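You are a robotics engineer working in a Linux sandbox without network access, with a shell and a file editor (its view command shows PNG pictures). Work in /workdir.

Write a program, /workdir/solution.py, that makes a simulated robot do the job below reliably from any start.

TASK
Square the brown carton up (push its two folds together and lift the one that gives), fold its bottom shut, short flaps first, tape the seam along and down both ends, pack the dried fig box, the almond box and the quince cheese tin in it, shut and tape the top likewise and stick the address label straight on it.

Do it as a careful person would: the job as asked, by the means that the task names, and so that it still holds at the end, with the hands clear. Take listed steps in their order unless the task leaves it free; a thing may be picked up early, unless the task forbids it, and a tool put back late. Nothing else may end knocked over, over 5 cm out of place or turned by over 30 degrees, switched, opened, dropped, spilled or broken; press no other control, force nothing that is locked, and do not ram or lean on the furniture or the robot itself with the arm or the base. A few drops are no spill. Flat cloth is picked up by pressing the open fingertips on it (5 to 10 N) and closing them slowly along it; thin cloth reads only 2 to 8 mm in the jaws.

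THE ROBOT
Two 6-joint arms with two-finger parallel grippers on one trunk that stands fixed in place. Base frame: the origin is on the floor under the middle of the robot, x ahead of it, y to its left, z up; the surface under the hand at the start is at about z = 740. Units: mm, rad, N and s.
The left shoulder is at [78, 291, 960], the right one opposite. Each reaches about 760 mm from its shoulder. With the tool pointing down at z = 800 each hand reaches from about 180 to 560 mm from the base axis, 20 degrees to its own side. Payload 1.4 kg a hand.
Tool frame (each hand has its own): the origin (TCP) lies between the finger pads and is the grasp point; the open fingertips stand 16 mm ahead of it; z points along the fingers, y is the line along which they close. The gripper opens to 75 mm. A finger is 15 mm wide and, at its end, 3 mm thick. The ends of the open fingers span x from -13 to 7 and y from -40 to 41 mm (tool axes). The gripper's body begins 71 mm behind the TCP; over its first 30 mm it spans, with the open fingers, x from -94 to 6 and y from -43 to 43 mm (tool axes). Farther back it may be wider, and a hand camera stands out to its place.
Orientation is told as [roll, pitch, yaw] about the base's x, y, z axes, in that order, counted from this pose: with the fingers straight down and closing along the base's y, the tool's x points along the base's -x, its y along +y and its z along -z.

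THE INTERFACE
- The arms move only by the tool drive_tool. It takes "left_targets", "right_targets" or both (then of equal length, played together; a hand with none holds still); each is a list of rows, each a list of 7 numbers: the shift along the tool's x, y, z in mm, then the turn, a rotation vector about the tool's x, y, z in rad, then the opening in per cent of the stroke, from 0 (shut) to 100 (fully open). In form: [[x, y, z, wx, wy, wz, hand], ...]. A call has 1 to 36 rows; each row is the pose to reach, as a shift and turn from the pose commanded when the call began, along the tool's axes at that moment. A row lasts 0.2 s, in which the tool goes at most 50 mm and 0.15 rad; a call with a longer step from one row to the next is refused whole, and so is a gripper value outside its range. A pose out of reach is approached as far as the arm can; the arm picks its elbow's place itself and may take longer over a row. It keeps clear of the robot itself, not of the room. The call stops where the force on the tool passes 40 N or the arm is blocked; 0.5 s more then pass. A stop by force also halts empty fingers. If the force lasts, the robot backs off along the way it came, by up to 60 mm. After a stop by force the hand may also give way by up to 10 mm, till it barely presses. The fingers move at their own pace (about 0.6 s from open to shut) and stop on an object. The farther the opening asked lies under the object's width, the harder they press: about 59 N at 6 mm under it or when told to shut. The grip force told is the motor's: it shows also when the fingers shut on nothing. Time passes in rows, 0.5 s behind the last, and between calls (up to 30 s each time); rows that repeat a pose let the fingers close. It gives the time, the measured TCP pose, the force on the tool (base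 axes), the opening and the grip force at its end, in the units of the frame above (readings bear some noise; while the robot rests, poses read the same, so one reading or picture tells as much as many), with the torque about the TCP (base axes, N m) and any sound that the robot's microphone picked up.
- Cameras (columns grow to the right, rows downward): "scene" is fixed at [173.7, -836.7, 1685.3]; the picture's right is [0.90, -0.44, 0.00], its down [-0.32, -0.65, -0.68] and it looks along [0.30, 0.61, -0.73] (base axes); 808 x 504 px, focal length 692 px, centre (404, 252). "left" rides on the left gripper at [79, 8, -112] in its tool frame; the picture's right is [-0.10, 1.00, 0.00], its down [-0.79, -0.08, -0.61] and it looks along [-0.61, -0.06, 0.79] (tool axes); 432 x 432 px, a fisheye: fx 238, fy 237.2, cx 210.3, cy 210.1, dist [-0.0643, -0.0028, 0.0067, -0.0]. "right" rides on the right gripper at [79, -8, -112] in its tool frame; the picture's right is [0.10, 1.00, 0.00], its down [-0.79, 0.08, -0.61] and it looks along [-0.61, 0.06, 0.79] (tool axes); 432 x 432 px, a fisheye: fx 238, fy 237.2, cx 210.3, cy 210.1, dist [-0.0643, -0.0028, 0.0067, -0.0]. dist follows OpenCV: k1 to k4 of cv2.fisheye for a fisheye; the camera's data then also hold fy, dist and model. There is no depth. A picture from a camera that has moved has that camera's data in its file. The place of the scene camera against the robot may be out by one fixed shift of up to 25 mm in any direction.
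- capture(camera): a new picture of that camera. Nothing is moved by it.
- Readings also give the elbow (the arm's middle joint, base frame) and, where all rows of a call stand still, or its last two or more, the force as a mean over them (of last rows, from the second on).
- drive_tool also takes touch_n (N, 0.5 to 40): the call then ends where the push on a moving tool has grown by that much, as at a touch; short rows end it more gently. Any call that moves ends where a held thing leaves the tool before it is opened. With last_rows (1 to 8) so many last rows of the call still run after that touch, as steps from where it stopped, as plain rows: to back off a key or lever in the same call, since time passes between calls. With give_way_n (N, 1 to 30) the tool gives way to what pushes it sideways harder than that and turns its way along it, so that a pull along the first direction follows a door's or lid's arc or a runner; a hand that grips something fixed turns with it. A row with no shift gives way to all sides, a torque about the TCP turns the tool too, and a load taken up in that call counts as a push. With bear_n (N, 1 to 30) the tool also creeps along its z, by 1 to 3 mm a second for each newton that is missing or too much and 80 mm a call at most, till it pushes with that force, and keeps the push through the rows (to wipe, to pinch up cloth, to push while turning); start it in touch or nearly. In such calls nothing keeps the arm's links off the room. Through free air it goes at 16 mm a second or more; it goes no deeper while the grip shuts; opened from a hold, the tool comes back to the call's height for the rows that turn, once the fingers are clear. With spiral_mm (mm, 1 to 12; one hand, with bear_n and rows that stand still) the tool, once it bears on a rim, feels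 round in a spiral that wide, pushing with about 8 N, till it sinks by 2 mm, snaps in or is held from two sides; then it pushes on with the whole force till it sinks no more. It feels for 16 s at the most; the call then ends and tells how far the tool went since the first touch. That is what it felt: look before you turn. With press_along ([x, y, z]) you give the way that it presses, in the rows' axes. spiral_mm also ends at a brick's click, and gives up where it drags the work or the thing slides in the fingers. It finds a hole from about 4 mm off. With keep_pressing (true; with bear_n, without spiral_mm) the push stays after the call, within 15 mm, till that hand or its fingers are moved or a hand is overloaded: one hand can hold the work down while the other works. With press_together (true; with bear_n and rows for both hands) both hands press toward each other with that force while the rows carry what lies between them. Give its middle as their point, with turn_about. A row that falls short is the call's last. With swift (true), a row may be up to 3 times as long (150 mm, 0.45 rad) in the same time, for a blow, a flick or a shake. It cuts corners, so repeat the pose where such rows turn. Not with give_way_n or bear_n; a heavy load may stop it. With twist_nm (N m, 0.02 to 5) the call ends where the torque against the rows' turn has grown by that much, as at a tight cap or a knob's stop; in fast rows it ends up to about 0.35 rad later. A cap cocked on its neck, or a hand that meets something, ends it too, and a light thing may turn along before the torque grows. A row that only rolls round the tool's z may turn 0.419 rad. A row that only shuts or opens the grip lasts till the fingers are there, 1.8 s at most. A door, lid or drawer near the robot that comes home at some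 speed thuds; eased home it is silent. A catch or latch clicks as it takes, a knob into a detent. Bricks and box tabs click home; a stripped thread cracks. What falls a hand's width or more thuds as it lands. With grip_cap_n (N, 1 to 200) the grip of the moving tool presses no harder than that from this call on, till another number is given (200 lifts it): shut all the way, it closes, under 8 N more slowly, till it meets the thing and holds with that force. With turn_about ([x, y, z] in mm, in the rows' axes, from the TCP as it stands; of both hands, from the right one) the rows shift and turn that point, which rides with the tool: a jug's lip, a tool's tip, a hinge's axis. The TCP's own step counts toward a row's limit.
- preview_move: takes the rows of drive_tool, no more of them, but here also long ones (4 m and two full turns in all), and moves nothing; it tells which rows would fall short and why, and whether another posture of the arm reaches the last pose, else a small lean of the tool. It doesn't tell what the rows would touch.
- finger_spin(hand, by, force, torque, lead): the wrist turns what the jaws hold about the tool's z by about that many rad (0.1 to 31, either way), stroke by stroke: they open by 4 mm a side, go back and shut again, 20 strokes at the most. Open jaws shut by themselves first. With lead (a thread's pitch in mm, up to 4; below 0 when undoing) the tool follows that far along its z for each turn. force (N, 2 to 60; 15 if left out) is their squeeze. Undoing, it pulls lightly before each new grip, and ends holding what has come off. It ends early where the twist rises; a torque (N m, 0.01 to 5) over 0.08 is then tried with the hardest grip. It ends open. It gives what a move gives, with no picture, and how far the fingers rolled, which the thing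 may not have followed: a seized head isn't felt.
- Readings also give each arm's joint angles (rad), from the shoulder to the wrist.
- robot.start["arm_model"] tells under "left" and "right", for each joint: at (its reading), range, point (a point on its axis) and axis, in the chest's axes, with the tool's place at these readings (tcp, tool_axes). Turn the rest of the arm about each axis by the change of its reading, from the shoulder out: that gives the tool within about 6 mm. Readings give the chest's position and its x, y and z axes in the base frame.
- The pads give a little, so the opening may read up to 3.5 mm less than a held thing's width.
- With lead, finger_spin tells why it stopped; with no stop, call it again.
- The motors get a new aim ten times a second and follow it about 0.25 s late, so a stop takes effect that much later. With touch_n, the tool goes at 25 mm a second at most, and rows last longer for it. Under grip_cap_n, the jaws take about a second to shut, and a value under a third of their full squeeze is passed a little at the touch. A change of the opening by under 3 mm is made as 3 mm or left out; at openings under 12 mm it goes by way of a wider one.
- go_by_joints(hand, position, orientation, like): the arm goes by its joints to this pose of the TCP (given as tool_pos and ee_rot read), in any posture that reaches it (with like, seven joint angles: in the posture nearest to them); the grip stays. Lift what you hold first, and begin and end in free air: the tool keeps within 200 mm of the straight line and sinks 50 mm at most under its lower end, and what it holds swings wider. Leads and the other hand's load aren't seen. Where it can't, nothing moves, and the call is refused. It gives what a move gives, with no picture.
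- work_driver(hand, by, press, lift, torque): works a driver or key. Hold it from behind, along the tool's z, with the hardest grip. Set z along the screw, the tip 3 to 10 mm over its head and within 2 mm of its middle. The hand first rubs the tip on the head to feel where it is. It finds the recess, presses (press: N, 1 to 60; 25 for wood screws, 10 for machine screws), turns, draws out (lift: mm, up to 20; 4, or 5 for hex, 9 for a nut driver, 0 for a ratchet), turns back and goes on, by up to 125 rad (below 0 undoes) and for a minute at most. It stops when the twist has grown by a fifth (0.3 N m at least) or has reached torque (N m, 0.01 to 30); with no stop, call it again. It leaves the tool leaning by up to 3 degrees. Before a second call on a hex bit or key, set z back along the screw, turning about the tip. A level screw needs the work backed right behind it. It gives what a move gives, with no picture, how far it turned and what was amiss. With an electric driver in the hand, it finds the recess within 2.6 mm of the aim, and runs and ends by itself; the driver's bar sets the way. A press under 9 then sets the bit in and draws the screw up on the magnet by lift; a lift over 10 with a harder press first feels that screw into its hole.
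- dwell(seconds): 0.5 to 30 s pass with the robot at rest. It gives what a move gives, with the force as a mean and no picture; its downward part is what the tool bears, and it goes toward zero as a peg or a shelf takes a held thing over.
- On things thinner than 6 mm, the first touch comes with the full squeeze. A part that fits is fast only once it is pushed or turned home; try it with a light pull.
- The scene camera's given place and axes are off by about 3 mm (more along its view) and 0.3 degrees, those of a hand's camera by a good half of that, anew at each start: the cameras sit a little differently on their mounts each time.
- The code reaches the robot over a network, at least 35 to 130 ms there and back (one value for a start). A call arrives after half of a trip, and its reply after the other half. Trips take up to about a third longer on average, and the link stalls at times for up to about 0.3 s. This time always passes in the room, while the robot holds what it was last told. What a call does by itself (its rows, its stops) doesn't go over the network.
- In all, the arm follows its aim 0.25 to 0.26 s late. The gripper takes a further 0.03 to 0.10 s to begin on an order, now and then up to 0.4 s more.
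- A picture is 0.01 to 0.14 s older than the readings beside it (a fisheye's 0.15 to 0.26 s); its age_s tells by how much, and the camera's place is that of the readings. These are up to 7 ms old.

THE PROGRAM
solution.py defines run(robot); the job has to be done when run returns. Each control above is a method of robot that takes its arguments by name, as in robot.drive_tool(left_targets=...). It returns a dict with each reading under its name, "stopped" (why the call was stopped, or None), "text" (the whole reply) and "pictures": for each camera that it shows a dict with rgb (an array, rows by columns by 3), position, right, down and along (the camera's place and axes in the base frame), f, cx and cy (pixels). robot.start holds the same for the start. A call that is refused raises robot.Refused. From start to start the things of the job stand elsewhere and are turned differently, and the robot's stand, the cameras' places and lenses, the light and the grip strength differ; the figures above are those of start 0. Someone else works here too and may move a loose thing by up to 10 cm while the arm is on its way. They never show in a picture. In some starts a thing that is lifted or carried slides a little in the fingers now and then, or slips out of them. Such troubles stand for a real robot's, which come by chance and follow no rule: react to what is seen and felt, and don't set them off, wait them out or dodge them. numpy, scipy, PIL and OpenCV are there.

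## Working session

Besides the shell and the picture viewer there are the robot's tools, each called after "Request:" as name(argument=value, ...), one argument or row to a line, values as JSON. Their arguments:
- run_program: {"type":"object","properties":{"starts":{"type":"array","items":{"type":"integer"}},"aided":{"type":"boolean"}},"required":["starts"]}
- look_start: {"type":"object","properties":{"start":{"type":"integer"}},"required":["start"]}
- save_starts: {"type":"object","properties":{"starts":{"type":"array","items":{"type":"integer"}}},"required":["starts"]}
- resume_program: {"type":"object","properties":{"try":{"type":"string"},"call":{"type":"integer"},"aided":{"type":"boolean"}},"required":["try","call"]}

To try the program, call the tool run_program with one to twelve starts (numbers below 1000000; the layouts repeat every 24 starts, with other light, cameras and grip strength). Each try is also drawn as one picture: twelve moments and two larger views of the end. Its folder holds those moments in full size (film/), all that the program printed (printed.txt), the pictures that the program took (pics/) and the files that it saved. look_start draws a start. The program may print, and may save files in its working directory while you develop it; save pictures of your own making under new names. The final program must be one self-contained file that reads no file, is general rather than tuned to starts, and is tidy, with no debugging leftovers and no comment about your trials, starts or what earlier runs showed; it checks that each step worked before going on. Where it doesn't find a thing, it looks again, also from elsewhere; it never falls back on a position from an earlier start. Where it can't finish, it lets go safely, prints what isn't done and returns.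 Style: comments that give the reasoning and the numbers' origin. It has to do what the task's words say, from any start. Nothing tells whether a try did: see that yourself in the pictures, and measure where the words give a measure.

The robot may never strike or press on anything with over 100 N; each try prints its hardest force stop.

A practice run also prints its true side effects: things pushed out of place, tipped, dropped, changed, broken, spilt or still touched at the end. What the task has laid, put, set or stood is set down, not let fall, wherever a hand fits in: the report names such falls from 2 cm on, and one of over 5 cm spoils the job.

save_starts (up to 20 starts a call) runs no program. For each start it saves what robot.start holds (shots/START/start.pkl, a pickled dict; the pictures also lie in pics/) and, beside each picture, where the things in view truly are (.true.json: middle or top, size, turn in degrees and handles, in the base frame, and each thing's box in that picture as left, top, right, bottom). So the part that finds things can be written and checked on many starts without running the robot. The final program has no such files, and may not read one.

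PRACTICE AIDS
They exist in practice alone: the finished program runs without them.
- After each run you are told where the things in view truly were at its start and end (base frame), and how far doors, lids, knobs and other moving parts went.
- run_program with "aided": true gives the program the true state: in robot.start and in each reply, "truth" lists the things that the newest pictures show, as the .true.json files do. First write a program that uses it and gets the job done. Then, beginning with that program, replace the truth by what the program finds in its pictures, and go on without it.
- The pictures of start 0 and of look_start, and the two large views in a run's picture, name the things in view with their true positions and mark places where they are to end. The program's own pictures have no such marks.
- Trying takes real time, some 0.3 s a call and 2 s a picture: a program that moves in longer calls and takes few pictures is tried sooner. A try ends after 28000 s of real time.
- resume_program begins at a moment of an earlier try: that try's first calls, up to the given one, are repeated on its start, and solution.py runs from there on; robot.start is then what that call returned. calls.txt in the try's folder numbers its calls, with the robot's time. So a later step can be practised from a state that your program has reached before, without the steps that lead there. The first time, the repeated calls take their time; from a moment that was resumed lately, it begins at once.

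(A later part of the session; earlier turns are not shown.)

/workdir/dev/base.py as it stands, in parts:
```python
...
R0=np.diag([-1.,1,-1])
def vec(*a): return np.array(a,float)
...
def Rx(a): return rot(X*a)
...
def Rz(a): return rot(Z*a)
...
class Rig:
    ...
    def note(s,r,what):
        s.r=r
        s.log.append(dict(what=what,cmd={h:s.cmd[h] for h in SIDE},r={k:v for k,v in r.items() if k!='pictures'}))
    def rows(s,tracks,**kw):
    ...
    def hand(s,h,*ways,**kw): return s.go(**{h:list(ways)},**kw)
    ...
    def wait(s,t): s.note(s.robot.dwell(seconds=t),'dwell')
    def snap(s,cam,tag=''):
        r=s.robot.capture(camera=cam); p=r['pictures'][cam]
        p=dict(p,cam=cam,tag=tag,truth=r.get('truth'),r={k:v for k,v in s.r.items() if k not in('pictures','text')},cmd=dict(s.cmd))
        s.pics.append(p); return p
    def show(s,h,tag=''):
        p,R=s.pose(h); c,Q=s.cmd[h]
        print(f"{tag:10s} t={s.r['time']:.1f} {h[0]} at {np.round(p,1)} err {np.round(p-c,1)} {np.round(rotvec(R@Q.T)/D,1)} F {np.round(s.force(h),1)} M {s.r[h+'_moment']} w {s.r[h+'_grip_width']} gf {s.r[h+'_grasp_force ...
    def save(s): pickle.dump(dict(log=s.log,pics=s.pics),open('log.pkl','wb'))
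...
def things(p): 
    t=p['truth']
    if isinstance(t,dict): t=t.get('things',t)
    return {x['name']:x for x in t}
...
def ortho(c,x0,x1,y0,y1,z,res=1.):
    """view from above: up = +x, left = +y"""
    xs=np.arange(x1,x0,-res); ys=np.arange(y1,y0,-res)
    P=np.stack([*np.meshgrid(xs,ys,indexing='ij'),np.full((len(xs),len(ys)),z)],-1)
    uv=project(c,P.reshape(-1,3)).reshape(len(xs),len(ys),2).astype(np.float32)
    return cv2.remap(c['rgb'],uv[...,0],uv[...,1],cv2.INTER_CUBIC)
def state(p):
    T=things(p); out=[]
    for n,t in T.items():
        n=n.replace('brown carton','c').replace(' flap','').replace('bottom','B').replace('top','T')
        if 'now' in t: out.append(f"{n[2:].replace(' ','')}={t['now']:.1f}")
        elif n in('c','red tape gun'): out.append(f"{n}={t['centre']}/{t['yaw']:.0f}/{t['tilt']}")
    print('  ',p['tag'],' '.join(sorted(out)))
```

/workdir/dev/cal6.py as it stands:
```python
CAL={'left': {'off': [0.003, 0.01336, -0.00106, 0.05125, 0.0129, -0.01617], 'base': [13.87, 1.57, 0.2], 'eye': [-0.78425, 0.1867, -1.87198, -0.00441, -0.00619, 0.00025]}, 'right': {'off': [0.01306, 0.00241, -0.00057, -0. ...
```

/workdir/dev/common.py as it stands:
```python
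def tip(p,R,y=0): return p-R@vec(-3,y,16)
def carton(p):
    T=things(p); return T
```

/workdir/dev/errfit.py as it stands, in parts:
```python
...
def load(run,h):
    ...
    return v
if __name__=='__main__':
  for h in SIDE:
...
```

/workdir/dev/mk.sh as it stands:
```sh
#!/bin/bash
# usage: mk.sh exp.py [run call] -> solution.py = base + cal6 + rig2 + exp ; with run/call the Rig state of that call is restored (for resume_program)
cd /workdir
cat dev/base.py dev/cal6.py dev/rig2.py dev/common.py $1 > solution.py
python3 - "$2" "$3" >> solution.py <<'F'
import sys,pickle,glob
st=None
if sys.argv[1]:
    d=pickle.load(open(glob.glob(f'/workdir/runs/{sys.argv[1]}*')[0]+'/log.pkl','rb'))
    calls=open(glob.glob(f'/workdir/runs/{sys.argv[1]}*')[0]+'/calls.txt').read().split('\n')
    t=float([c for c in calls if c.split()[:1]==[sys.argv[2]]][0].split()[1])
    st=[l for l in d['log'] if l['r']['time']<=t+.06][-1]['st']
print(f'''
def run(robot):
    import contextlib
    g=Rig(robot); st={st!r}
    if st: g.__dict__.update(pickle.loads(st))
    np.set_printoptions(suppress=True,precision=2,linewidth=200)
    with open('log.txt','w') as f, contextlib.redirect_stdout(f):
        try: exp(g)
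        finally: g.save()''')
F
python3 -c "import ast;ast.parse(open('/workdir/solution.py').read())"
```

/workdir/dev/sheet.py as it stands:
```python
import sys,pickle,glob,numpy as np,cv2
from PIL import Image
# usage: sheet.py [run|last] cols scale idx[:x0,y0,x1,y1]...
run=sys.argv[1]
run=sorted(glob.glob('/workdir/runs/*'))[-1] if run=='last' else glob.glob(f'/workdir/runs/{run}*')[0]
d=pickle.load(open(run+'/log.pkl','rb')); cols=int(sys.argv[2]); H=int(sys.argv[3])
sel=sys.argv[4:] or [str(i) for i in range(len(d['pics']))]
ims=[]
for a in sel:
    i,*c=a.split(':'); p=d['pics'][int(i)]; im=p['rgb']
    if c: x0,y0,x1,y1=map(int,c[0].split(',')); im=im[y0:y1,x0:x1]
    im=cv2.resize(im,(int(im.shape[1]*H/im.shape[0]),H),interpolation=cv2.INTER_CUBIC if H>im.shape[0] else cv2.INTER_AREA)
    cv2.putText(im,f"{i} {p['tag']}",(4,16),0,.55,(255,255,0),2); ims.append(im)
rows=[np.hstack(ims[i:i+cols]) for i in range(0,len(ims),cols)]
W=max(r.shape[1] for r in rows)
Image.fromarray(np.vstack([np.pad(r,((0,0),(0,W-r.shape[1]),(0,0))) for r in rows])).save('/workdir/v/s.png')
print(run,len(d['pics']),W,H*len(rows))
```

Request:
run_program(
  starts=[6],
  aided=true,
)

```text
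start 6: the program ran to its end; ended at 60 s after 35 calls; force stops 0; side effects: parcel back bottom is still touched; parcel right bottom is still touched; parcel front bottom is still touched; picture: runs/013_start6/film.png
truly, at the start (base frame, mm): dried fig box middle [353.0, 113.0, 758.0], turned -84.0 degrees; brown carton inside top [440.0, -55.0, 818.0], turned -90.0 degrees; almond box middle [417.0, 288.0, 757.0], turned -80.0 degrees; quince cheese tin middle [385.0, -385.0, 762.0], turned -90.0 degrees; address label middle [595.0, 200.0, 815.0], turned -90.0 degrees; brown carton back bottom flap middle [396.0, -205.0, 751.0], turned to 0.0 degrees (shut 90.0, open 0.0); brown carton right bottom flap middle [400.0, -235.0, 744.0], turned to -0.0 degrees (shut 90.0, open 0.0); brown carton back wall middle [490.0, -205.0, 751.0], turned to 178.0 degrees (shut 90.0, open 0.0); brown carton front bottom flap middle [396.0, -55.0, 742.0], turned to 0.0 degrees (shut 90.0, open 0.0); brown carton right wall middle [490.0, -235.0, 744.0], turned to 2.0 degrees (shut 90.0, open 0.0); brown carton left bottom flap middle [400.0, -25.0, 748.0], turned to 0.0 degrees (shut 90.0, open 0.0); brown carton left wall middle [490.0, -25.0, 748.0], turned to 2.0 degrees (shut 90.0, open 0.0); brown carton back top flap middle [584.0, -205.0, 751.0], turned to 0.0 degrees (shut 90.0, open 0.0); brown carton right top flap middle [580.0, -235.0, 744.0], turned to -0.0 degrees (shut 90.0, open 0.0); label feeder middle [621.0, 200.0, 777.0], turned -90.0 degrees; brown carton front top flap middle [584.0, -55.0, 742.0], turned to 0.0 degrees (shut 90.0, open 0.0)
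truly, at the end (base frame, mm): brown carton middle [492.0, -54.0, 742.0], turned -90.0 degrees; dried fig box middle [353.0, 113.0, 758.0], turned -84.0 degrees; brown carton inside top [442.0, -54.0, 818.0], turned -90.0 degrees; almond box middle [417.0, 288.0, 757.0], turned -80.0 degrees; quince cheese tin middle [385.0, -385.0, 762.0], turned -90.0 degrees; address label middle [595.0, 200.0, 815.0], turned -90.0 degrees; brown carton front bottom flap middle [398.0, -54.0, 742.0], turned to -0.1 degrees (shut 90.0, open 0.0); brown carton right bottom flap middle [402.0, -213.0, 796.0], turned to 1.2 degrees (shut 90.0, open 0.0); brown carton left bottom flap middle [401.0, -1.0, 798.0], turned to 0.0 degrees (shut 90.0, open 0.0); brown carton back bottom flap middle [398.0, -160.0, 851.0], turned to 1.2 degrees (shut 90.0, open 0.0); brown carton right wall middle [492.0, -213.0, 796.0], turned to 45.2 degrees (shut 90.0, open 0.0); brown carton back wall middle [492.0, -160.0, 852.0], turned to 134.8 degrees (shut 90.0, open 0.0); brown carton left wall middle [491.0, -1.0, 798.0], turned to 45.2 degrees (shut 90.0, open 0.0); brown carton right top flap middle [582.0, -213.0, 796.0], turned to -0.0 degrees (shut 90.0, open 0.0); brown carton back top flap middle [586.0, -159.0, 852.0], turned to 0.0 degrees (shut 90.0, open 0.0); brown carton left top flap middle [581.0, 0.0, 798.0], turned to 0.0 degrees (shut 90.0, open 0.0)
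truly, parts that move: brown carton back bottom flap turns from 90 (shut) to 0 (open) degrees: 0 at the start, -1.1 to 2.5 on the way, 1.2 at the end; brown carton right bottom flap turns from 90 (shut) to 0 (open) degrees: -0 at the start, -0 to 8.6 on the way, 1.2 at the end; brown carton back wall turns from 90 (shut) to 0 (open) degrees: 178 at the start, 78.3 to 178 on the way, 134.8 at the end; brown carton front bottom flap turns from 90 (shut) to 0 (open) degrees: 0 at the start, -1.7 to 0.7 on the way, -0.1 at the end; brown carton right wall turns from 90 (shut) to 0 (open) degrees: 2 at the start, 2 to 101.7 on the way, 45.2 at the end; brown carton left bottom flap turns from 90 (shut) to 0 (open) degrees: 0 at the start, 0 to 0 on the way, 0 at the end; brown carton left wall turns from 90 (shut) to 0 (open) degrees: 2 at the start, 2 to 101.7 on the way, 45.2 at the end; brown carton back top flap turns from 90 (shut) to 0 (open) degrees: 0 at the start, 0 to 0 on the way, 0 at the end
```

```bash
cd /workdir; dev/L 150; python3 dev/sheet.py last 4 330 0 1 3 4 6 8 9 15
```

```text
         t=14 l at [348. -66. 752.] err [-3.8  1.  -3.3] [ 0.7  0.9 -0.4] F [-4.5  2.  14.7] w 0.0
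         t=17 r at [ 377. -304.  765.] err [ 0.4 -5.9  5.5] [-0.6 -0.1 -0.7] F [ 2.9 -4.6  1.7] w 24.6
         t=20 r at [ 377. -302.  779.] err [-0.1 -6.3 -6.8] [-0.9 -0.2 -0.3] F [-0.  -2.8 -3.2] w 24.8
         t=20 l at [348. -66. 752.] err [-3.7  1.1 -3.3] [ 0.7  0.9 -0.4] F [-4.1  1.8 15.6] w 0.0
   10 backB=-0.0 backT=0.0 backwall=172.6 c=[491.0, -55.0, 742.0]/-90/0 frontB=-0.1 leftB=0.0 leftwall=7.4 red tape gun=[514.0, -466.0, 769.0]/10/0 ri
         t=23 r at [ 377. -298.  802.] err [ 0.4 -8.2 -7.9] [-1.6 -0.2  0. ] F [-0.3 -3.2 -4.2] w 24.8
         t=23 l at [348. -66. 752.] err [-3.7  1.2 -3.3] [ 0.8  0.9 -0.4] F [-4.   1.7 15.3] w 0.0
   20 backB=-0.9 backT=0.0 backwall=164.9 c=[491.0, -55.0, 743.0]/-90/0 frontB=-1.7 leftB=0.0 leftwall=15.1 red tape gun=[514.0, -466.0, 769.0]/10/0 r
         t=27 r at [ 379. -284.  836.] err [  1.6 -11.3  -6.6] [-2.2 -0.3  0. ] F [-0.5 -4.  -3.3] w 24.8
         t=27 l at [349. -66. 752.] err [-3.4  1.3 -3.2] [ 0.8  0.8 -0.5] F [-3.4  1.5 14.9] w 0.0
   35 backB=-0.9 backT=0.0 backwall=150.8 c=[491.0, -55.0, 742.0]/-90/1 frontB=-1.7 frontT=0.7 leftB=0.0 leftwall=29.2 rightB=2.6 rightT=-0.0 rightwal
         t=31 r at [ 378. -260.  865.] err [  1.4 -12.1  -4.3] [-2.6 -0.3 -0.1] F [ 1.1 -4.6 -1.5] w 24.8
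         t=31 l at [349. -66. 752.] err [-3.2  1.2 -3.5] [ 0.8  0.8 -0.4] F [-3.6  1.5 15. ] w 0.0
   50 backB=-1.1 backT=0.0 backwall=135.9 c=[491.0, -54.0, 742.0]/-90/0 frontB=-0.1 frontT=0.7 leftB=0.0 leftwall=44.1 rightB=4.1 rightT=-0.0 rightwal
         t=35 r at [ 379. -216.  891.] err [  1.9 -10.3  -2.7] [-2.7 -0.1 -0.1] F [ 0.8 -3.3 -0.7] w 24.6
         t=35 l at [349. -66. 752.] err [-3.1  1.3 -3.5] [ 0.8  0.8 -0.4] F [-4.   1.4 15.1] w 0.0
   70 backB=-0.3 backT=0.0 backwall=116.1 c=[491.0, -54.0, 742.0]/-90/0 frontB=-0.1 frontT=0.6 leftB=0.0 leftwall=63.9 rightB=6.0 rightT=-0.0 rightwal
         t=40 r at [ 377. -165.  903.] err [ 0.3 -7.6  0.4] [-1.7  0.4 -0.4] F [ 1.3 -3.   0.8] w 24.8
         t=40 l at [349. -66. 752.] err [-3.   1.3 -3.5] [ 0.8  0.8 -0.4] F [-3.9  1.4 15. ] w 0.0
   90 backB=1.8 backT=0.0 backwall=95.4 c=[491.0, -54.0, 742.0]/-90/1 frontB=0.7 frontT=0.6 leftB=0.0 leftwall=84.6 rightB=8.6 rightT=-0.0 rightwall=8
         t=44 r at [ 378. -125.  900.] err [ 1.3 -4.6  2.7] [-0.8 -0.3 -0.4] F [-0.2 -2.3  3. ] w 24.6
         t=44 l at [349. -66. 752.] err [-3.   1.4 -3.5] [ 0.8  0.8 -0.4] F [-3.4  1.2 15.2] w 0.0
   105 backB=2.5 backT=0.0 backwall=78.3 c=[491.0, -54.0, 742.0]/-90/0 frontB=-0.1 frontT=0.6 leftB=0.0 leftwall=101.7 rightB=7.6 rightT=-0.0 rightwal
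         t=48 r at [ 378. -159.  903.] err [ 0.6 -1.4  0.1] [-0.2  0.  -0.1] F [-0.8  0.1 -1. ] w 24.6
         t=48 l at [349. -66. 752.] err [-2.9  1.4 -3.5] [ 0.8  0.8 -0.4] F [-3.5  1.2 14.9] w 0.0
   90 backB=2.2 backT=0.0 backwall=90.5 c=[491.0, -54.0, 742.0]/-90/0 frontB=0.4 frontT=0.6 leftB=0.0 leftwall=89.5 rightB=3.4 rightT=-0.0 rightwall=8
         t=51 r at [ 379. -196.  899.] err [ 2.3 -2.2  0.9] [-0.3 -0.5 -0.2] F [-3.4  0.3  0.4] w 24.5
         t=51 l at [349. -66. 752.] err [-2.8  1.4 -3.5] [ 0.8  0.7 -0.4] F [-3.5  1.3 14.8] w 0.0
   75 backB=1.6 backT=0.0 backwall=105.8 c=[491.0, -54.0, 742.0]/-90/0 frontB=-0.1 frontT=0.6 leftB=0.0 leftwall=74.2 rightB=2.5 rightT=-0.0 rightwall
         t=55 r at [ 379. -228.  885.] err [ 2.3 -0.7  1.3] [-0.2 -0.5 -0.1] F [0.5 0.6 0.7] w 24.5
         t=55 l at [349. -66. 752.] err [-2.8  1.4 -3.5] [ 0.8  0.7 -0.4] F [-3.6  1.  14.7] w 0.0
   60 backB=1.3 backT=0.0 backwall=120.0 c=[492.0, -54.0, 742.0]/-90/0 frontB=-0.1 frontT=0.6 leftB=0.0 leftwall=60.0 rightB=2.0 rightT=-0.0 rightwall
         t=59 r at [ 378. -258.  861.] err [ 1.1 -0.8  0.2] [-0.  -0.3 -0.2] F [0.5 0.3 1.8] w 24.5
         t=59 l at [349. -66. 752.] err [-2.7  1.4 -3.5] [ 0.8  0.7 -0.4] F [-3.6  0.8 14.5] w 0.0
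   45 backB=1.2 backT=0.0 backwall=134.8 c=[492.0, -54.0, 742.0]/-90/0 frontB=-0.1 frontT=0.6 leftB=0.0 leftwall=45.2 rightB=1.2 rightT=-0.0 rightwall
/workdir/runs/013_start6 18 1320 660
```

View /workdir/v/s.png

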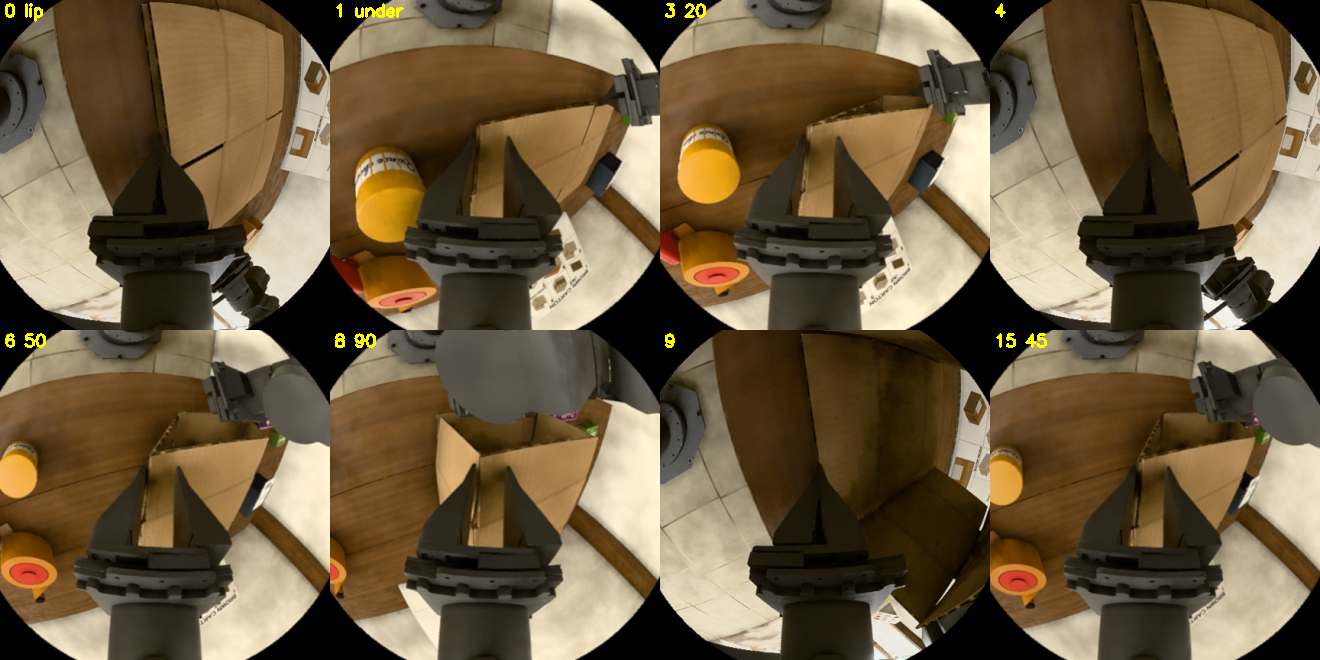

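```bash
cd /workdir
cat runs/013_start6/calls.txt | cut -c1-110 | sed -n 15,32p
```

```text
15 26.9 s capture
16 30.6 s drive_tool
17 30.7 s capture
18 35.2 s drive_tool
19 35.3 s capture
20 39.8 s drive_tool
21 39.9 s capture
22 40.0 s capture
23 43.7 s drive_tool
24 43.8 s capture
25 47.5 s drive_tool
26 47.6 s capture
27 47.7 s capture
28 51.4 s drive_tool
29 51.5 s capture
30 55.2 s drive_tool
31 55.3 s capture
32 59.0 s drive_tool
```

```bash
cd /workdir; cat > dev/e7.py <<'F'
def exp(g):
    c=vec(490,-130,0); P=lambda x,y,z: c+vec(x,y,z); u=Y
    RR=Rx(35*D)@R0; gap=25
    tr=lambda p: tip(p,RR,-gap/2-2)
    def arc(b,a): return [(tr(P(-110,-30-141*np.cos(t*D),740+141*np.sin(t*D))),RR) for t in np.linspace(b,a,5)[1:]]
    def off():
        p,R=g.aim['right']; g.hand('right',(p+vec(0,-20,8),R),(p+vec(0,-90,40),R),v=6); state(g.snap('right','off'))
        g.wait(5); state(g.snap('right','5s')); g.wait(20); state(g.snap('right','25s'))
    off()
    g.hand('right',(tr(P(-110,-120,870)),RR),v=15)
    g.hand('right',*arc(60,90),*arc(90,125),v=5,hold=3); g.show('right'); state(g.snap('right','125'))
    off()
    g.snap('scene')
F
sed -i 's/if n in(.c.,.red tape gun.)/XX/' dev/base.py; python3 - <<'F'
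s=open('/workdir/dev/base.py').read()
i=s.index('def state(p):')
s=s[:i]+'''def state(p):
    T=things(p); out=[]
    for n,t in T.items():
        n=n.replace('brown carton','c').replace(' flap','').replace('bottom','B').replace('top','T')
        if 'now' in t:
            if n in('c back wall','c left wall') and 'brown carton right wall' in T: continue
            out.append(f"{n[2]}{n.split()[-1][0]}={t['now']:.1f}")
        elif n=='c': out.append(f"~c={[int(x) for x in t['centre']]}/{t['yaw']:.0f}/{t['tilt']}")
    print('  ',p['tag'],' '.join(sorted(out,key=lambda s:(s[1],s[0]))))
'''
open('/workdir/dev/base.py','w').write(s)
F
dev/mk.sh dev/e7.py 013 23
```

```text
(no output)
```

Request:
resume_program(
  try="013_start6",
  call=23,
  aided=true,
)

```text
start 6: the program ran to its end; ended at 117 s after 17 calls; force stops 0; side effects: parcel front bottom is still touched; picture: runs/014_start6/film.png
truly, at the start (base frame, mm): dried fig box middle [353.0, 113.0, 758.0], turned -84.0 degrees; brown carton inside top [440.0, -55.0, 818.0], turned -90.0 degrees; almond box middle [417.0, 288.0, 757.0], turned -80.0 degrees; quince cheese tin middle [385.0, -385.0, 762.0], turned -90.0 degrees; address label middle [595.0, 200.0, 815.0], turned -90.0 degrees; brown carton back bottom flap middle [396.0, -205.0, 751.0], turned to 0.0 degrees (shut 90.0, open 0.0); brown carton right bottom flap middle [400.0, -235.0, 744.0], turned to -0.0 degrees (shut 90.0, open 0.0); brown carton back wall middle [490.0, -205.0, 751.0], turned to 178.0 degrees (shut 90.0, open 0.0); brown carton front bottom flap middle [396.0, -55.0, 742.0], turned to 0.0 degrees (shut 90.0, open 0.0); brown carton right wall middle [490.0, -235.0, 744.0], turned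 to 2.0 degrees (shut 90.0, open 0.0); brown carton left bottom flap middle [400.0, -25.0, 748.0], turned to 0.0 degrees (shut 90.0, open 0.0); brown carton left wall middle [490.0, -25.0, 748.0], turned to 2.0 degrees (shut 90.0, open 0.0); brown carton back top flap middle [584.0, -205.0, 751.0], turned to 0.0 degrees (shut 90.0, open 0.0); brown carton right top flap middle [580.0, -235.0, 744.0], turned to -0.0 degrees (shut 90.0, open 0.0); label feeder middle [621.0, 200.0, 777.0], turned -90.0 degrees; brown carton front top flap middle [584.0, -55.0, 742.0], turned to 0.0 degrees (shut 90.0, open 0.0)
truly, at the end (base frame, mm): dried fig box middle [353.0, 113.0, 758.0], turned -84.0 degrees; brown carton inside top [443.0, -54.0, 819.0], turned -90.0 degrees; almond box middle [417.0, 288.0, 757.0], turned -80.0 degrees; quince cheese tin middle [385.0, -385.0, 762.0], turned -90.0 degrees; address label middle [595.0, 200.0, 815.0], turned -90.0 degrees; brown carton front bottom flap middle [399.0, -54.0, 742.0], turned to -0.1 degrees (shut 90.0, open 0.0); brown carton back bottom flap middle [399.0, -160.0, 851.0], turned to 1.1 degrees (shut 90.0, open 0.0); brown carton left bottom flap middle [403.0, -1.0, 798.0], turned to 0.0 degrees (shut 90.0, open 0.0); brown carton right bottom flap middle [403.0, -213.0, 796.0], turned to 1.1 degrees (shut 90.0, open 0.0); brown carton back wall middle [493.0, -160.0, 852.0], turned to 134.9 degrees (shut 90.0, open 0.0); brown carton left wall middle [492.0, -1.0, 798.0], turned to 45.1 degrees (shut 90.0, open 0.0); brown carton right wall middle [493.0, -213.0, 795.0], turned to 45.1 degrees (shut 90.0, open 0.0); brown carton back top flap middle [587.0, -160.0, 852.0], turned to 0.0 degrees (shut 90.0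, open 0.0); brown carton right top flap middle [583.0, -213.0, 795.0], turned to -0.0 degrees (shut 90.0, open 0.0); brown carton left top flap middle [582.0, 0.0, 798.0], turned to 0.0 degrees (shut 90.0, open 0.0); red tape gun middle [514.0, -466.0, 769.0], turned 10.0 degrees
truly, parts that move: brown carton back bottom flap turns from 90 (shut) to 0 (open) degrees: 0 at the start, -1.1 to 2.5 on the way, 1.1 at the end; brown carton right bottom flap turns from 90 (shut) to 0 (open) degrees: -0 at the start, -0 to 8.6 on the way, 1.1 at the end; brown carton back wall turns from 90 (shut) to 0 (open) degrees: 178 at the start, 78.4 to 178 on the way, 134.9 at the end; brown carton front bottom flap turns from 90 (shut) to 0 (open) degrees: 0 at the start, -1.7 to 0.7 on the way, -0.1 at the end; brown carton right wall turns from 90 (shut) to 0 (open) degrees: 2 at the start, 2 to 101.6 on the way, 45.1 at the end; brown carton left bottom flap turns from 90 (shut) to 0 (open) degrees: 0 at the start, 0 to 0 on the way, 0 at the end; brown carton left wall turns from 90 (shut) to 0 (open) degrees: 2 at the start, 2 to 101.6 on the way, 45.1 at the end; brown carton back top flap turns from 90 (shut) to 0 (open) degrees: 0 at the start, 0 to 0 on the way, 0 at the end
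```

```bash
cd /workdir; dev/L 150; python3 dev/sheet.py last 4 330
```

```text
   off bB=0.3 fB=-0.1 lB=0.0 rB=1.1 bT=0.0 fT=0.6 lT=0.0 rT=-0.0 rw=46.2
   5s bB=0.3 fB=-0.1 lB=0.0 rB=1.1 bT=0.0 fT=0.6 lT=0.0 rT=-0.0 rw=46.2
   25s bB=0.3 fB=-0.1 lB=0.0 rB=1.1 bT=0.0 fT=0.6 lT=0.0 rT=-0.0 rw=46.2
         t=86 r at [375. -78. 877.] err [-2.  -2.   0.2] [ 0.   0.7 -0. ] F [-1.4 -1.4  1.8] w 24.5
   125 bB=1.1 fB=-0.1 lB=0.0 rB=1.1 bT=0.0 fT=0.6 lT=0.0 ~c=[492, -54, 742]/-90/0 rw=45.3
   off bB=1.1 fB=-0.1 lB=0.0 rB=1.1 bT=0.0 fT=0.6 lT=0.0 rT=-0.0 rw=45.1
   5s bB=1.1 fB=-0.1 lB=0.0 rB=1.1 bT=0.0 fT=0.6 lT=0.0 rT=-0.0 rw=45.1
   25s bB=1.1 fB=-0.1 lB=0.0 rB=1.1 bT=0.0 fT=0.6 lT=0.0 rT=-0.0 rw=45.1
/workdir/runs/014_start6 8 1519 660
```

```bash
cd /workdir
cat > dev/e7.py <<'F'
def exp(g):
    c=vec(490,-130,0); P=lambda x,y,z: c+vec(x,y,z); u=Y
    RR=Rx(35*D)@R0; gap=25
    tr=lambda p: tip(p,RR,-gap/2-2)
    def arc(b,a,r=141): return [(tr(P(-100,-30-r*np.cos(t*D),740+r*np.sin(t*D))),RR) for t in np.linspace(b,a,5)[1:]]
    b=105
    for a,back in ((130,(110,90,70,50)),(160,(130,110,90,70,50))):
        g.hand('right',*arc(b,a,135 if b<100 else 141),v=6,hold=3); g.show('right'); state(g.snap('right',str(a))); b=a
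        for a in back:
            g.hand('right',*arc(b,a,135),v=6,hold=3); g.show('right'); state(g.snap('right',str(a))); b=a
    g.snap('scene')
F
dev/mk.sh dev/e7.py 013 23; sed -i 's/RR=Rx(35\*D)@R0; gap=25/RR=Rx(35*D)@R0; gap=25; g.setgrip("right",60); gap=45/' solution.py; grep -n "gap=45" solution.py
```

```text
262:    RR=Rx(35*D)@R0; gap=25; g.setgrip("right",60); gap=45
```

Request:
resume_program(
  try="013_start6",
  call=23,
  aided=true,
)

```text
start 6: the program ran to its end; ended at 88 s after 25 calls; force stops 0; side effects: parcel back bottom is still touched; parcel front bottom is still touched; picture: runs/015_start6/film.png
truly, at the start (base frame, mm): dried fig box middle [353.0, 113.0, 758.0], turned -84.0 degrees; brown carton inside top [440.0, -55.0, 818.0], turned -90.0 degrees; almond box middle [417.0, 288.0, 757.0], turned -80.0 degrees; quince cheese tin middle [385.0, -385.0, 762.0], turned -90.0 degrees; address label middle [595.0, 200.0, 815.0], turned -90.0 degrees; brown carton back bottom flap middle [396.0, -205.0, 751.0], turned to 0.0 degrees (shut 90.0, open 0.0); brown carton right bottom flap middle [400.0, -235.0, 744.0], turned to -0.0 degrees (shut 90.0, open 0.0); brown carton back wall middle [490.0, -205.0, 751.0], turned to 178.0 degrees (shut 90.0, open 0.0); brown carton front bottom flap middle [396.0, -55.0, 742.0], turned to 0.0 degrees (shut 90.0, open 0.0); brown carton right wall middle [490.0, -235.0, 744.0], turned to 2.0 degrees (shut 90.0, open 0.0); brown carton left bottom flap middle [400.0, -25.0, 748.0], turned to 0.0 degrees (shut 90.0, open 0.0); brown carton left wall middle [490.0, -25.0, 748.0], turned to 2.0 degrees (shut 90.0, open 0.0); brown carton back top flap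 middle [584.0, -205.0, 751.0], turned to 0.0 degrees (shut 90.0, open 0.0); brown carton right top flap middle [580.0, -235.0, 744.0], turned to -0.0 degrees (shut 90.0, open 0.0); label feeder middle [621.0, 200.0, 777.0], turned -90.0 degrees; brown carton front top flap middle [584.0, -55.0, 742.0], turned to 0.0 degrees (shut 90.0, open 0.0)
truly, at the end (base frame, mm): brown carton middle [495.0, -48.0, 743.0], turned -89.0 degrees; dried fig box middle [354.0, 130.0, 758.0], turned -81.0 degrees; brown carton inside top [444.0, -48.0, 819.0], turned -89.0 degrees; almond box middle [417.0, 288.0, 757.0], turned -80.0 degrees; quince cheese tin middle [385.0, -385.0, 762.0], turned -90.0 degrees; address label middle [595.0, 200.0, 815.0], turned -90.0 degrees; brown carton front bottom flap middle [401.0, -49.0, 742.0], turned to 0.9 degrees (shut 90.0, open 0.0); brown carton right bottom flap middle [405.0, -189.0, 809.0], turned to -0.6 degrees (shut 90.0, open 0.0); brown carton left bottom flap middle [402.0, 24.0, 811.0], turned to 1.4 degrees (shut 90.0, open 0.0); brown carton back bottom flap middle [400.0, -116.0, 875.0], turned to 6.9 degrees (shut 90.0, open 0.0); brown carton right wall middle [495.0, -188.0, 811.0], turned to 63.6 degrees (shut 90.0, open 0.0); brown carton back wall middle [493.0, -114.0, 881.0], turned to 116.4 degrees (shut 90.0, open 0.0); brown carton left wall middle [492.0, 26.0, 813.0], turned to 63.6 degrees (shut 90.0, open 0.0); brown carton right top flap middle [585.0, -187.0, 812.0], turned to -0.0 degrees (shut 90.0, open 0.0); brown carton front top flap middle [588.0, -47.0, 745.0], turned to 1.0 degrees (shut 90.0, open 0.0); brown carton back top flap middle [587.0, -113.0, 882.0], turned to 0.0 degrees (shut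 90.0, open 0.0)
truly, parts that move: brown carton back bottom flap turns from 90 (shut) to 0 (open) degrees: 0 at the start, -1.8 to 6.9 on the way, 6.9 at the end; brown carton right bottom flap turns from 90 (shut) to 0 (open) degrees: -0 at the start, -0.6 to 7.7 on the way, -0.6 at the end; brown carton back wall turns from 90 (shut) to 0 (open) degrees: 178 at the start, 45 to 178 on the way, 116.4 at the end; brown carton front bottom flap turns from 90 (shut) to 0 (open) degrees: 0 at the start, -2.3 to 0.9 on the way, 0.9 at the end; brown carton right wall turns from 90 (shut) to 0 (open) degrees: 2 at the start, 2 to 135.1 on the way, 63.6 at the end; brown carton left bottom flap turns from 90 (shut) to 0 (open) degrees: 0 at the start, 0 to 5.1 on the way, 1.4 at the end; brown carton left wall turns from 90 (shut) to 0 (open) degrees: 2 at the start, 2 to 135.1 on the way, 63.6 at the end; brown carton back top flap turns from 90 (shut) to 0 (open) degrees: 0 at the start, 0 to 0 on the way, 0 at the end
```

```bash
cd /workdir; dev/L 150; python3 dev/sheet.py last 6 260
```

```text
         t=49 r at [387. -63. 876.] err [-0.3 -4.7  0.7] [-0.5  0.3 -0.4] F [-2.5 -2.9  2. ] w 44.7
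   130 bB=-1.5 fB=-1.3 lB=5.1 rB=4.8 bT=0.0 fT=0.6 lT=0.0 rT=-0.0 ~c=[491, -54, 742]/-90/0 rw=129.5
         t=52 r at [ 386. -105.  891.] err [-0.8 -2.3 -2.7] [-0.6  0.4 -0.2] F [ 1.5  0.2 -1. ] w 44.5
   110 bB=-1.0 fB=-0.1 lB=1.4 rB=3.0 bT=0.0 fT=0.6 lT=0.0 rT=-0.0 ~c=[492, -54, 742]/-90/0 rw=110.4
         t=55 r at [ 386. -150.  900.] err [-0.7 -1.3 -2.2] [-0.5  0.5 -0.3] F [ 4.4  0.3 -0.2] w 44.5
   90 bB=0.1 fB=-0.1 lB=1.4 rB=1.5 bT=0.0 fT=0.6 lT=0.0 rT=-0.0 ~c=[492, -54, 742]/-90/0 rw=90.3
         t=58 r at [ 387. -196.  894.] err [ 0.1 -1.  -0.3] [ 0.  -0.2 -0.2] F [-0.6  0.9  1.4] w 44.5
   70 bB=0.1 fB=-0.1 lB=1.4 rB=1.5 bT=0.0 fT=0.6 lT=0.0 rT=-0.0 ~c=[492, -54, 742]/-90/0 rw=73.6
         t=61 r at [ 387. -237.  873.] err [ 0.2 -1.3  2.1] [ 0.1 -0.2 -0.1] F [-0.2  0.4  2.7] w 44.5
   50 bB=2.2 fB=-0.1 lB=1.4 rB=1.0 bT=0.0 fT=0.6 rT=-0.0 ~c=[492, -54, 742]/-90/0 rw=56.1
   >> the left forearm leant on something, up to 9 N : 
   >> the left forearm leant on something, up to 9 N : 
         t=72 r at [384. -49. 864.] err [ -3.5 -26.8  50.8] [ 1.3  4.9 -2.1] F [ -5.7 -20.9  24.5] w 44.4
   160 bB=-1.8 fB=-2.3 lB=4.8 rB=5.6 bT=0.0 fT=0.9 lT=0.0 rT=-0.0 ~c=[494, -48, 743]/-89/1 rw=135.1
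   >> the left forearm leant on something, up to 6 N : 
         t=76 r at [387. -60. 875.] err [0.  2.3 4. ] [1.1 0.8 0.2] F [ 4.   1.1 -0.9] w 44.5
   130 bB=-1.3 fB=-1.0 lB=2.7 rB=3.5 bT=0.0 fT=1.0 lT=0.0 rT=-0.0 ~c=[494, -48, 742]/-89/0 rw=129.7
         t=79 r at [ 390. -102.  895.] err [3.  0.5 1.2] [ 0.2 -0.3  0.1] F [ 3.   1.  -1.4] w 44.5
   110 bB=-1.3 fB=-0.1 lB=1.4 rB=2.3 bT=0.0 fT=1.0 lT=0.0 rT=-0.0 ~c=[494, -48, 742]/-89/0 rw=109.2
         t=82 r at [ 391. -150.  902.] err [ 3.8 -0.8  0. ] [-0.2 -0.4  0.1] F [ 3.5  0.7 -0.6] w 44.5
   90 bB=-1.3 fB=-0.1 lB=1.4 rB=1.5 bT=0.0 fT=1.0 lT=0.0 rT=-0.0 ~c=[494, -48, 742]/-89/0 rw=90.5
         t=85 r at [ 388. -195.  896.] err [ 0.6 -0.   1.8] [ 0.1 -0.3 -0.2] F [-1.2  0.8  2.1] w 44.7
   70 bB=1.5 fB=0.0 lB=1.4 rB=1.5 bT=0.0 fT=1.0 lT=0.0 rT=-0.0 ~c=[495, -48, 742]/-89/0 rw=80.1
         t=88 r at [ 386. -236.  877.] err [-0.7  0.3  6.4] [ 0.7  0.  -0.4] F [-1.  -0.5  4.6] w 44.7
   50 bB=6.9 fB=0.9 lB=1.4 rB=-0.6 bT=0.0 fT=1.0 lT=0.0 rT=-0.0 ~c=[495, -48, 743]/-89/1 rw=63.6
/workdir/runs/015_start6 12 1716 520
```

View /workdir/v/s.png

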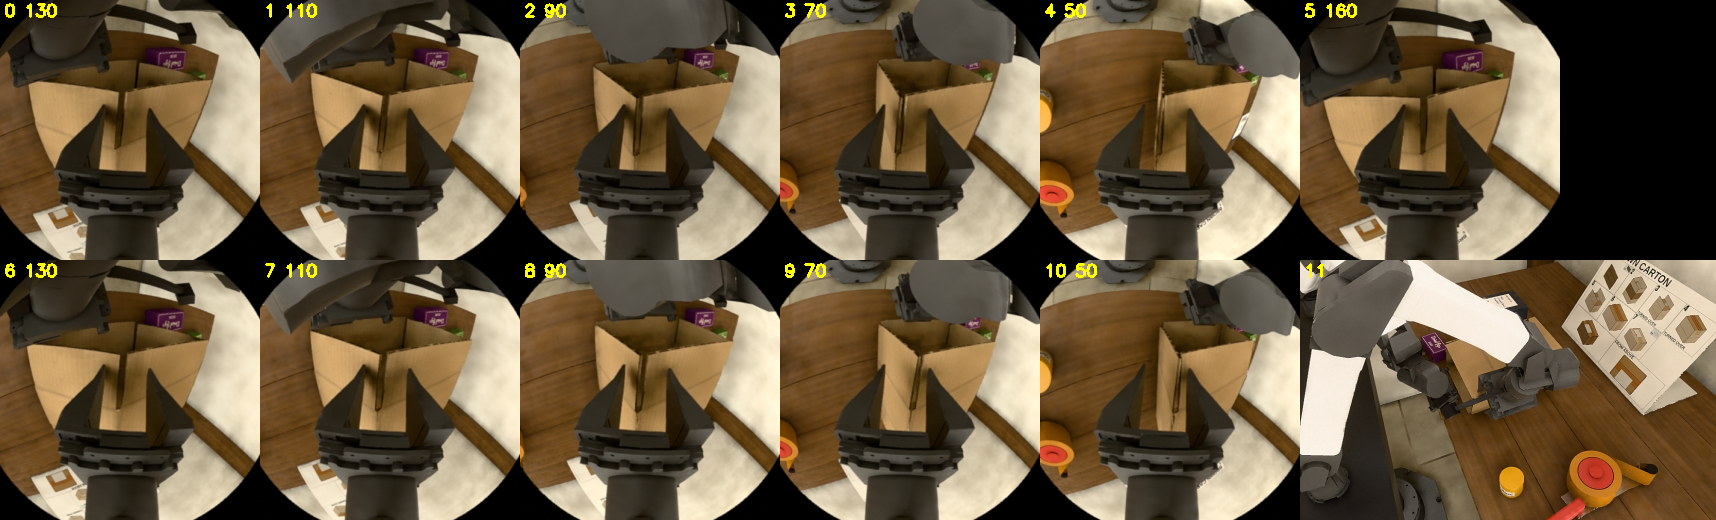

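```bash
cd /workdir
cat > dev/lay.py <<'F'
import json,glob,pickle,numpy as np,cv2,sys
exec(open('/workdir/dev/base.py').read())
def truth(s):
    T={}
    for f in sorted(glob.glob(f'/workdir/shots/{s}/pics/*.true.json')):
        d=json.load(open(f))
        for t in (d['things'] if isinstance(d,dict) and 'things' in d else d): T[t['name']]=t
    return T
def carton_pose(T):
    bw=T['brown carton back wall']; u=np.cross(Z,-vec(*bw['axis'])); c=vec(*bw['pivot'])+u*180
    return c[:2],np.arctan2(u[1],u[0])-np.pi/2
if __name__=='__main__':
    ims=[]
    for s in range(24):
        T=truth(s); st=pickle.load(open(f'/workdir/shots/{s}/start.pkl','rb'))
        k=3.3; im=ortho(st['pictures']['scene'],100,900,-700,600,740,k).copy()
        px=lambda p:(int((600-p[1])/k),int((900-p[0])/k))
        def box(c,a,l,w,col):
            A=Rz(a)[:2,:2]; cv2.polylines(im,[np.array([px(np.array(c[:2])+A@vec(i*l/2,j*w/2)) for i,j in((1,1),(1,-1),(-1,-1),(-1,1))])],True,col,1)
        c,a=carton_pose(T); box(c,a,262,360,(0,255,255))
        out=f'{s:2d} c {c.round()} {a/D:.0f}'
        for n in('dried fig box','almond box','quince cheese tin','label feeder','red tape gun'):
            if n in T:
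                t=T[n]; box(t['centre'],t['yaw']*D,*t['size'][:2],(255,255,0)); out+=f" {n[:3]} {(Rz(-a)[:2,:2]@(np.array(t['centre'][:2])-c)).round()}"
        print(out)
        for y in(300,-300): cv2.circle(im,px((60,y)),int(490/k),(255,0,0),1)
        cv2.putText(im,str(s),(3,15),0,.6,(255,255,255),2); ims.append(im)
    from PIL import Image
    Image.fromarray(np.vstack([np.hstack(ims[i:i+4]) for i in range(0,24,4)])).save('/workdir/v/s.png')
F
python3 dev/lay.py
```

```text
 0 c [490. -80.] 0 dri [-124.  259.] alm [-55. 420.] qui [-105. -255.]
 1 c [402. -82.] 10 dri [-54. 354.] alm [ 84. 265.] qui [-188. -197.] lab [215. 321.] red [  -3. -276.]
 2 c [475. -73.] 61 dri [189. 227.] alm [282. 167.] qui [-179.  -28.] lab [342.  71.]
 3 c [ 460. -153.] -18 dri [-150.  205.] alm [-211.  321.] qui [ -55. -225.] lab [-77. 391.] red [ 161. -320.]
 4 c [373. -78.] -14 dri [-18. 315.] alm [-114.  412.] qui [ -16. -242.]
 5 c [ 532. -125.] 31 dri [ 85. 343.] alm [200. 422.] qui [-162.  -28.]
 6 c [ 490. -130.] 0 dri [-137.  243.] alm [-73. 418.] qui [-105. -255.] lab [131. 330.]
 7 c [418. -52.] -6 dri [-94. 295.] alm [-137.  432.] qui [ -57. -205.] lab [113. 356.]
 8 c [490. -30.] 0 dri [-24. 435.] alm [-104.  262.] qui [-105. -255.]
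 9 c [ 459. -101.] -1 dri [-15. 246.] alm [125. 248.] qui [-107. -202.]
10 c [ 363. -175.] 6 dri [154. 323.] alm [ 67. 452.] qui [ -34. -216.]
11 c [456. -70.] 7 dri [ 11. 295.] alm [-37. 409.] qui [-168. -192.] lab [208. 315.]
12 c [ 440. -130.] 0 dri [-20. 237.] alm [-140.  329.] qui [-105. -255.] lab [131. 330.]
13 c [447. -98.] -94 dri [-291.  -11.] alm [-455. -105.] qui [ 219. -111.]
14 c [465. -73.] 9 dri [ 83. 257.] alm [180. 374.] qui [ -85. -258.]
15 c [490. -80.] 0 dri [-106.  255.] alm [-62. 427.] qui [-105. -255.]
16 c [434. -54.] -21 dri [-129.  253.] alm [-281.  313.] qui [ -55. -270.] lab [-46. 361.]
17 c [ 490. -106.] -19 dri [-161.  236.] alm [-257.  264.] qui [ -74. -260.] red [  66. -354.]
18 c [471. -18.] 16 dri [ 18. 298.] alm [-31. 418.] qui [-221. -180.]
19 c [470. -50.] -18 dri [-128.  234.] alm [-222.  418.] qui [ -17. -206.]
20 c [415.   8.] -12 dri [-128.  288.] alm [ 31. 298.] qui [ -38. -333.] lab [164. 264.]
21 c [506. -55.] 31 dri [ 76. 317.] alm [247. 430.] qui [-222. -122.] lab [301. 203.]
22 c [511. -52.] 30 dri [ 87. 263.] alm [101. 396.] qui [-234. -140.] lab [284. 207.]
23 c [461. -62.] 20 dri [  2. 337.] alm [ 97. 401.] qui [-185. -147.] lab [256. 339.]
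```

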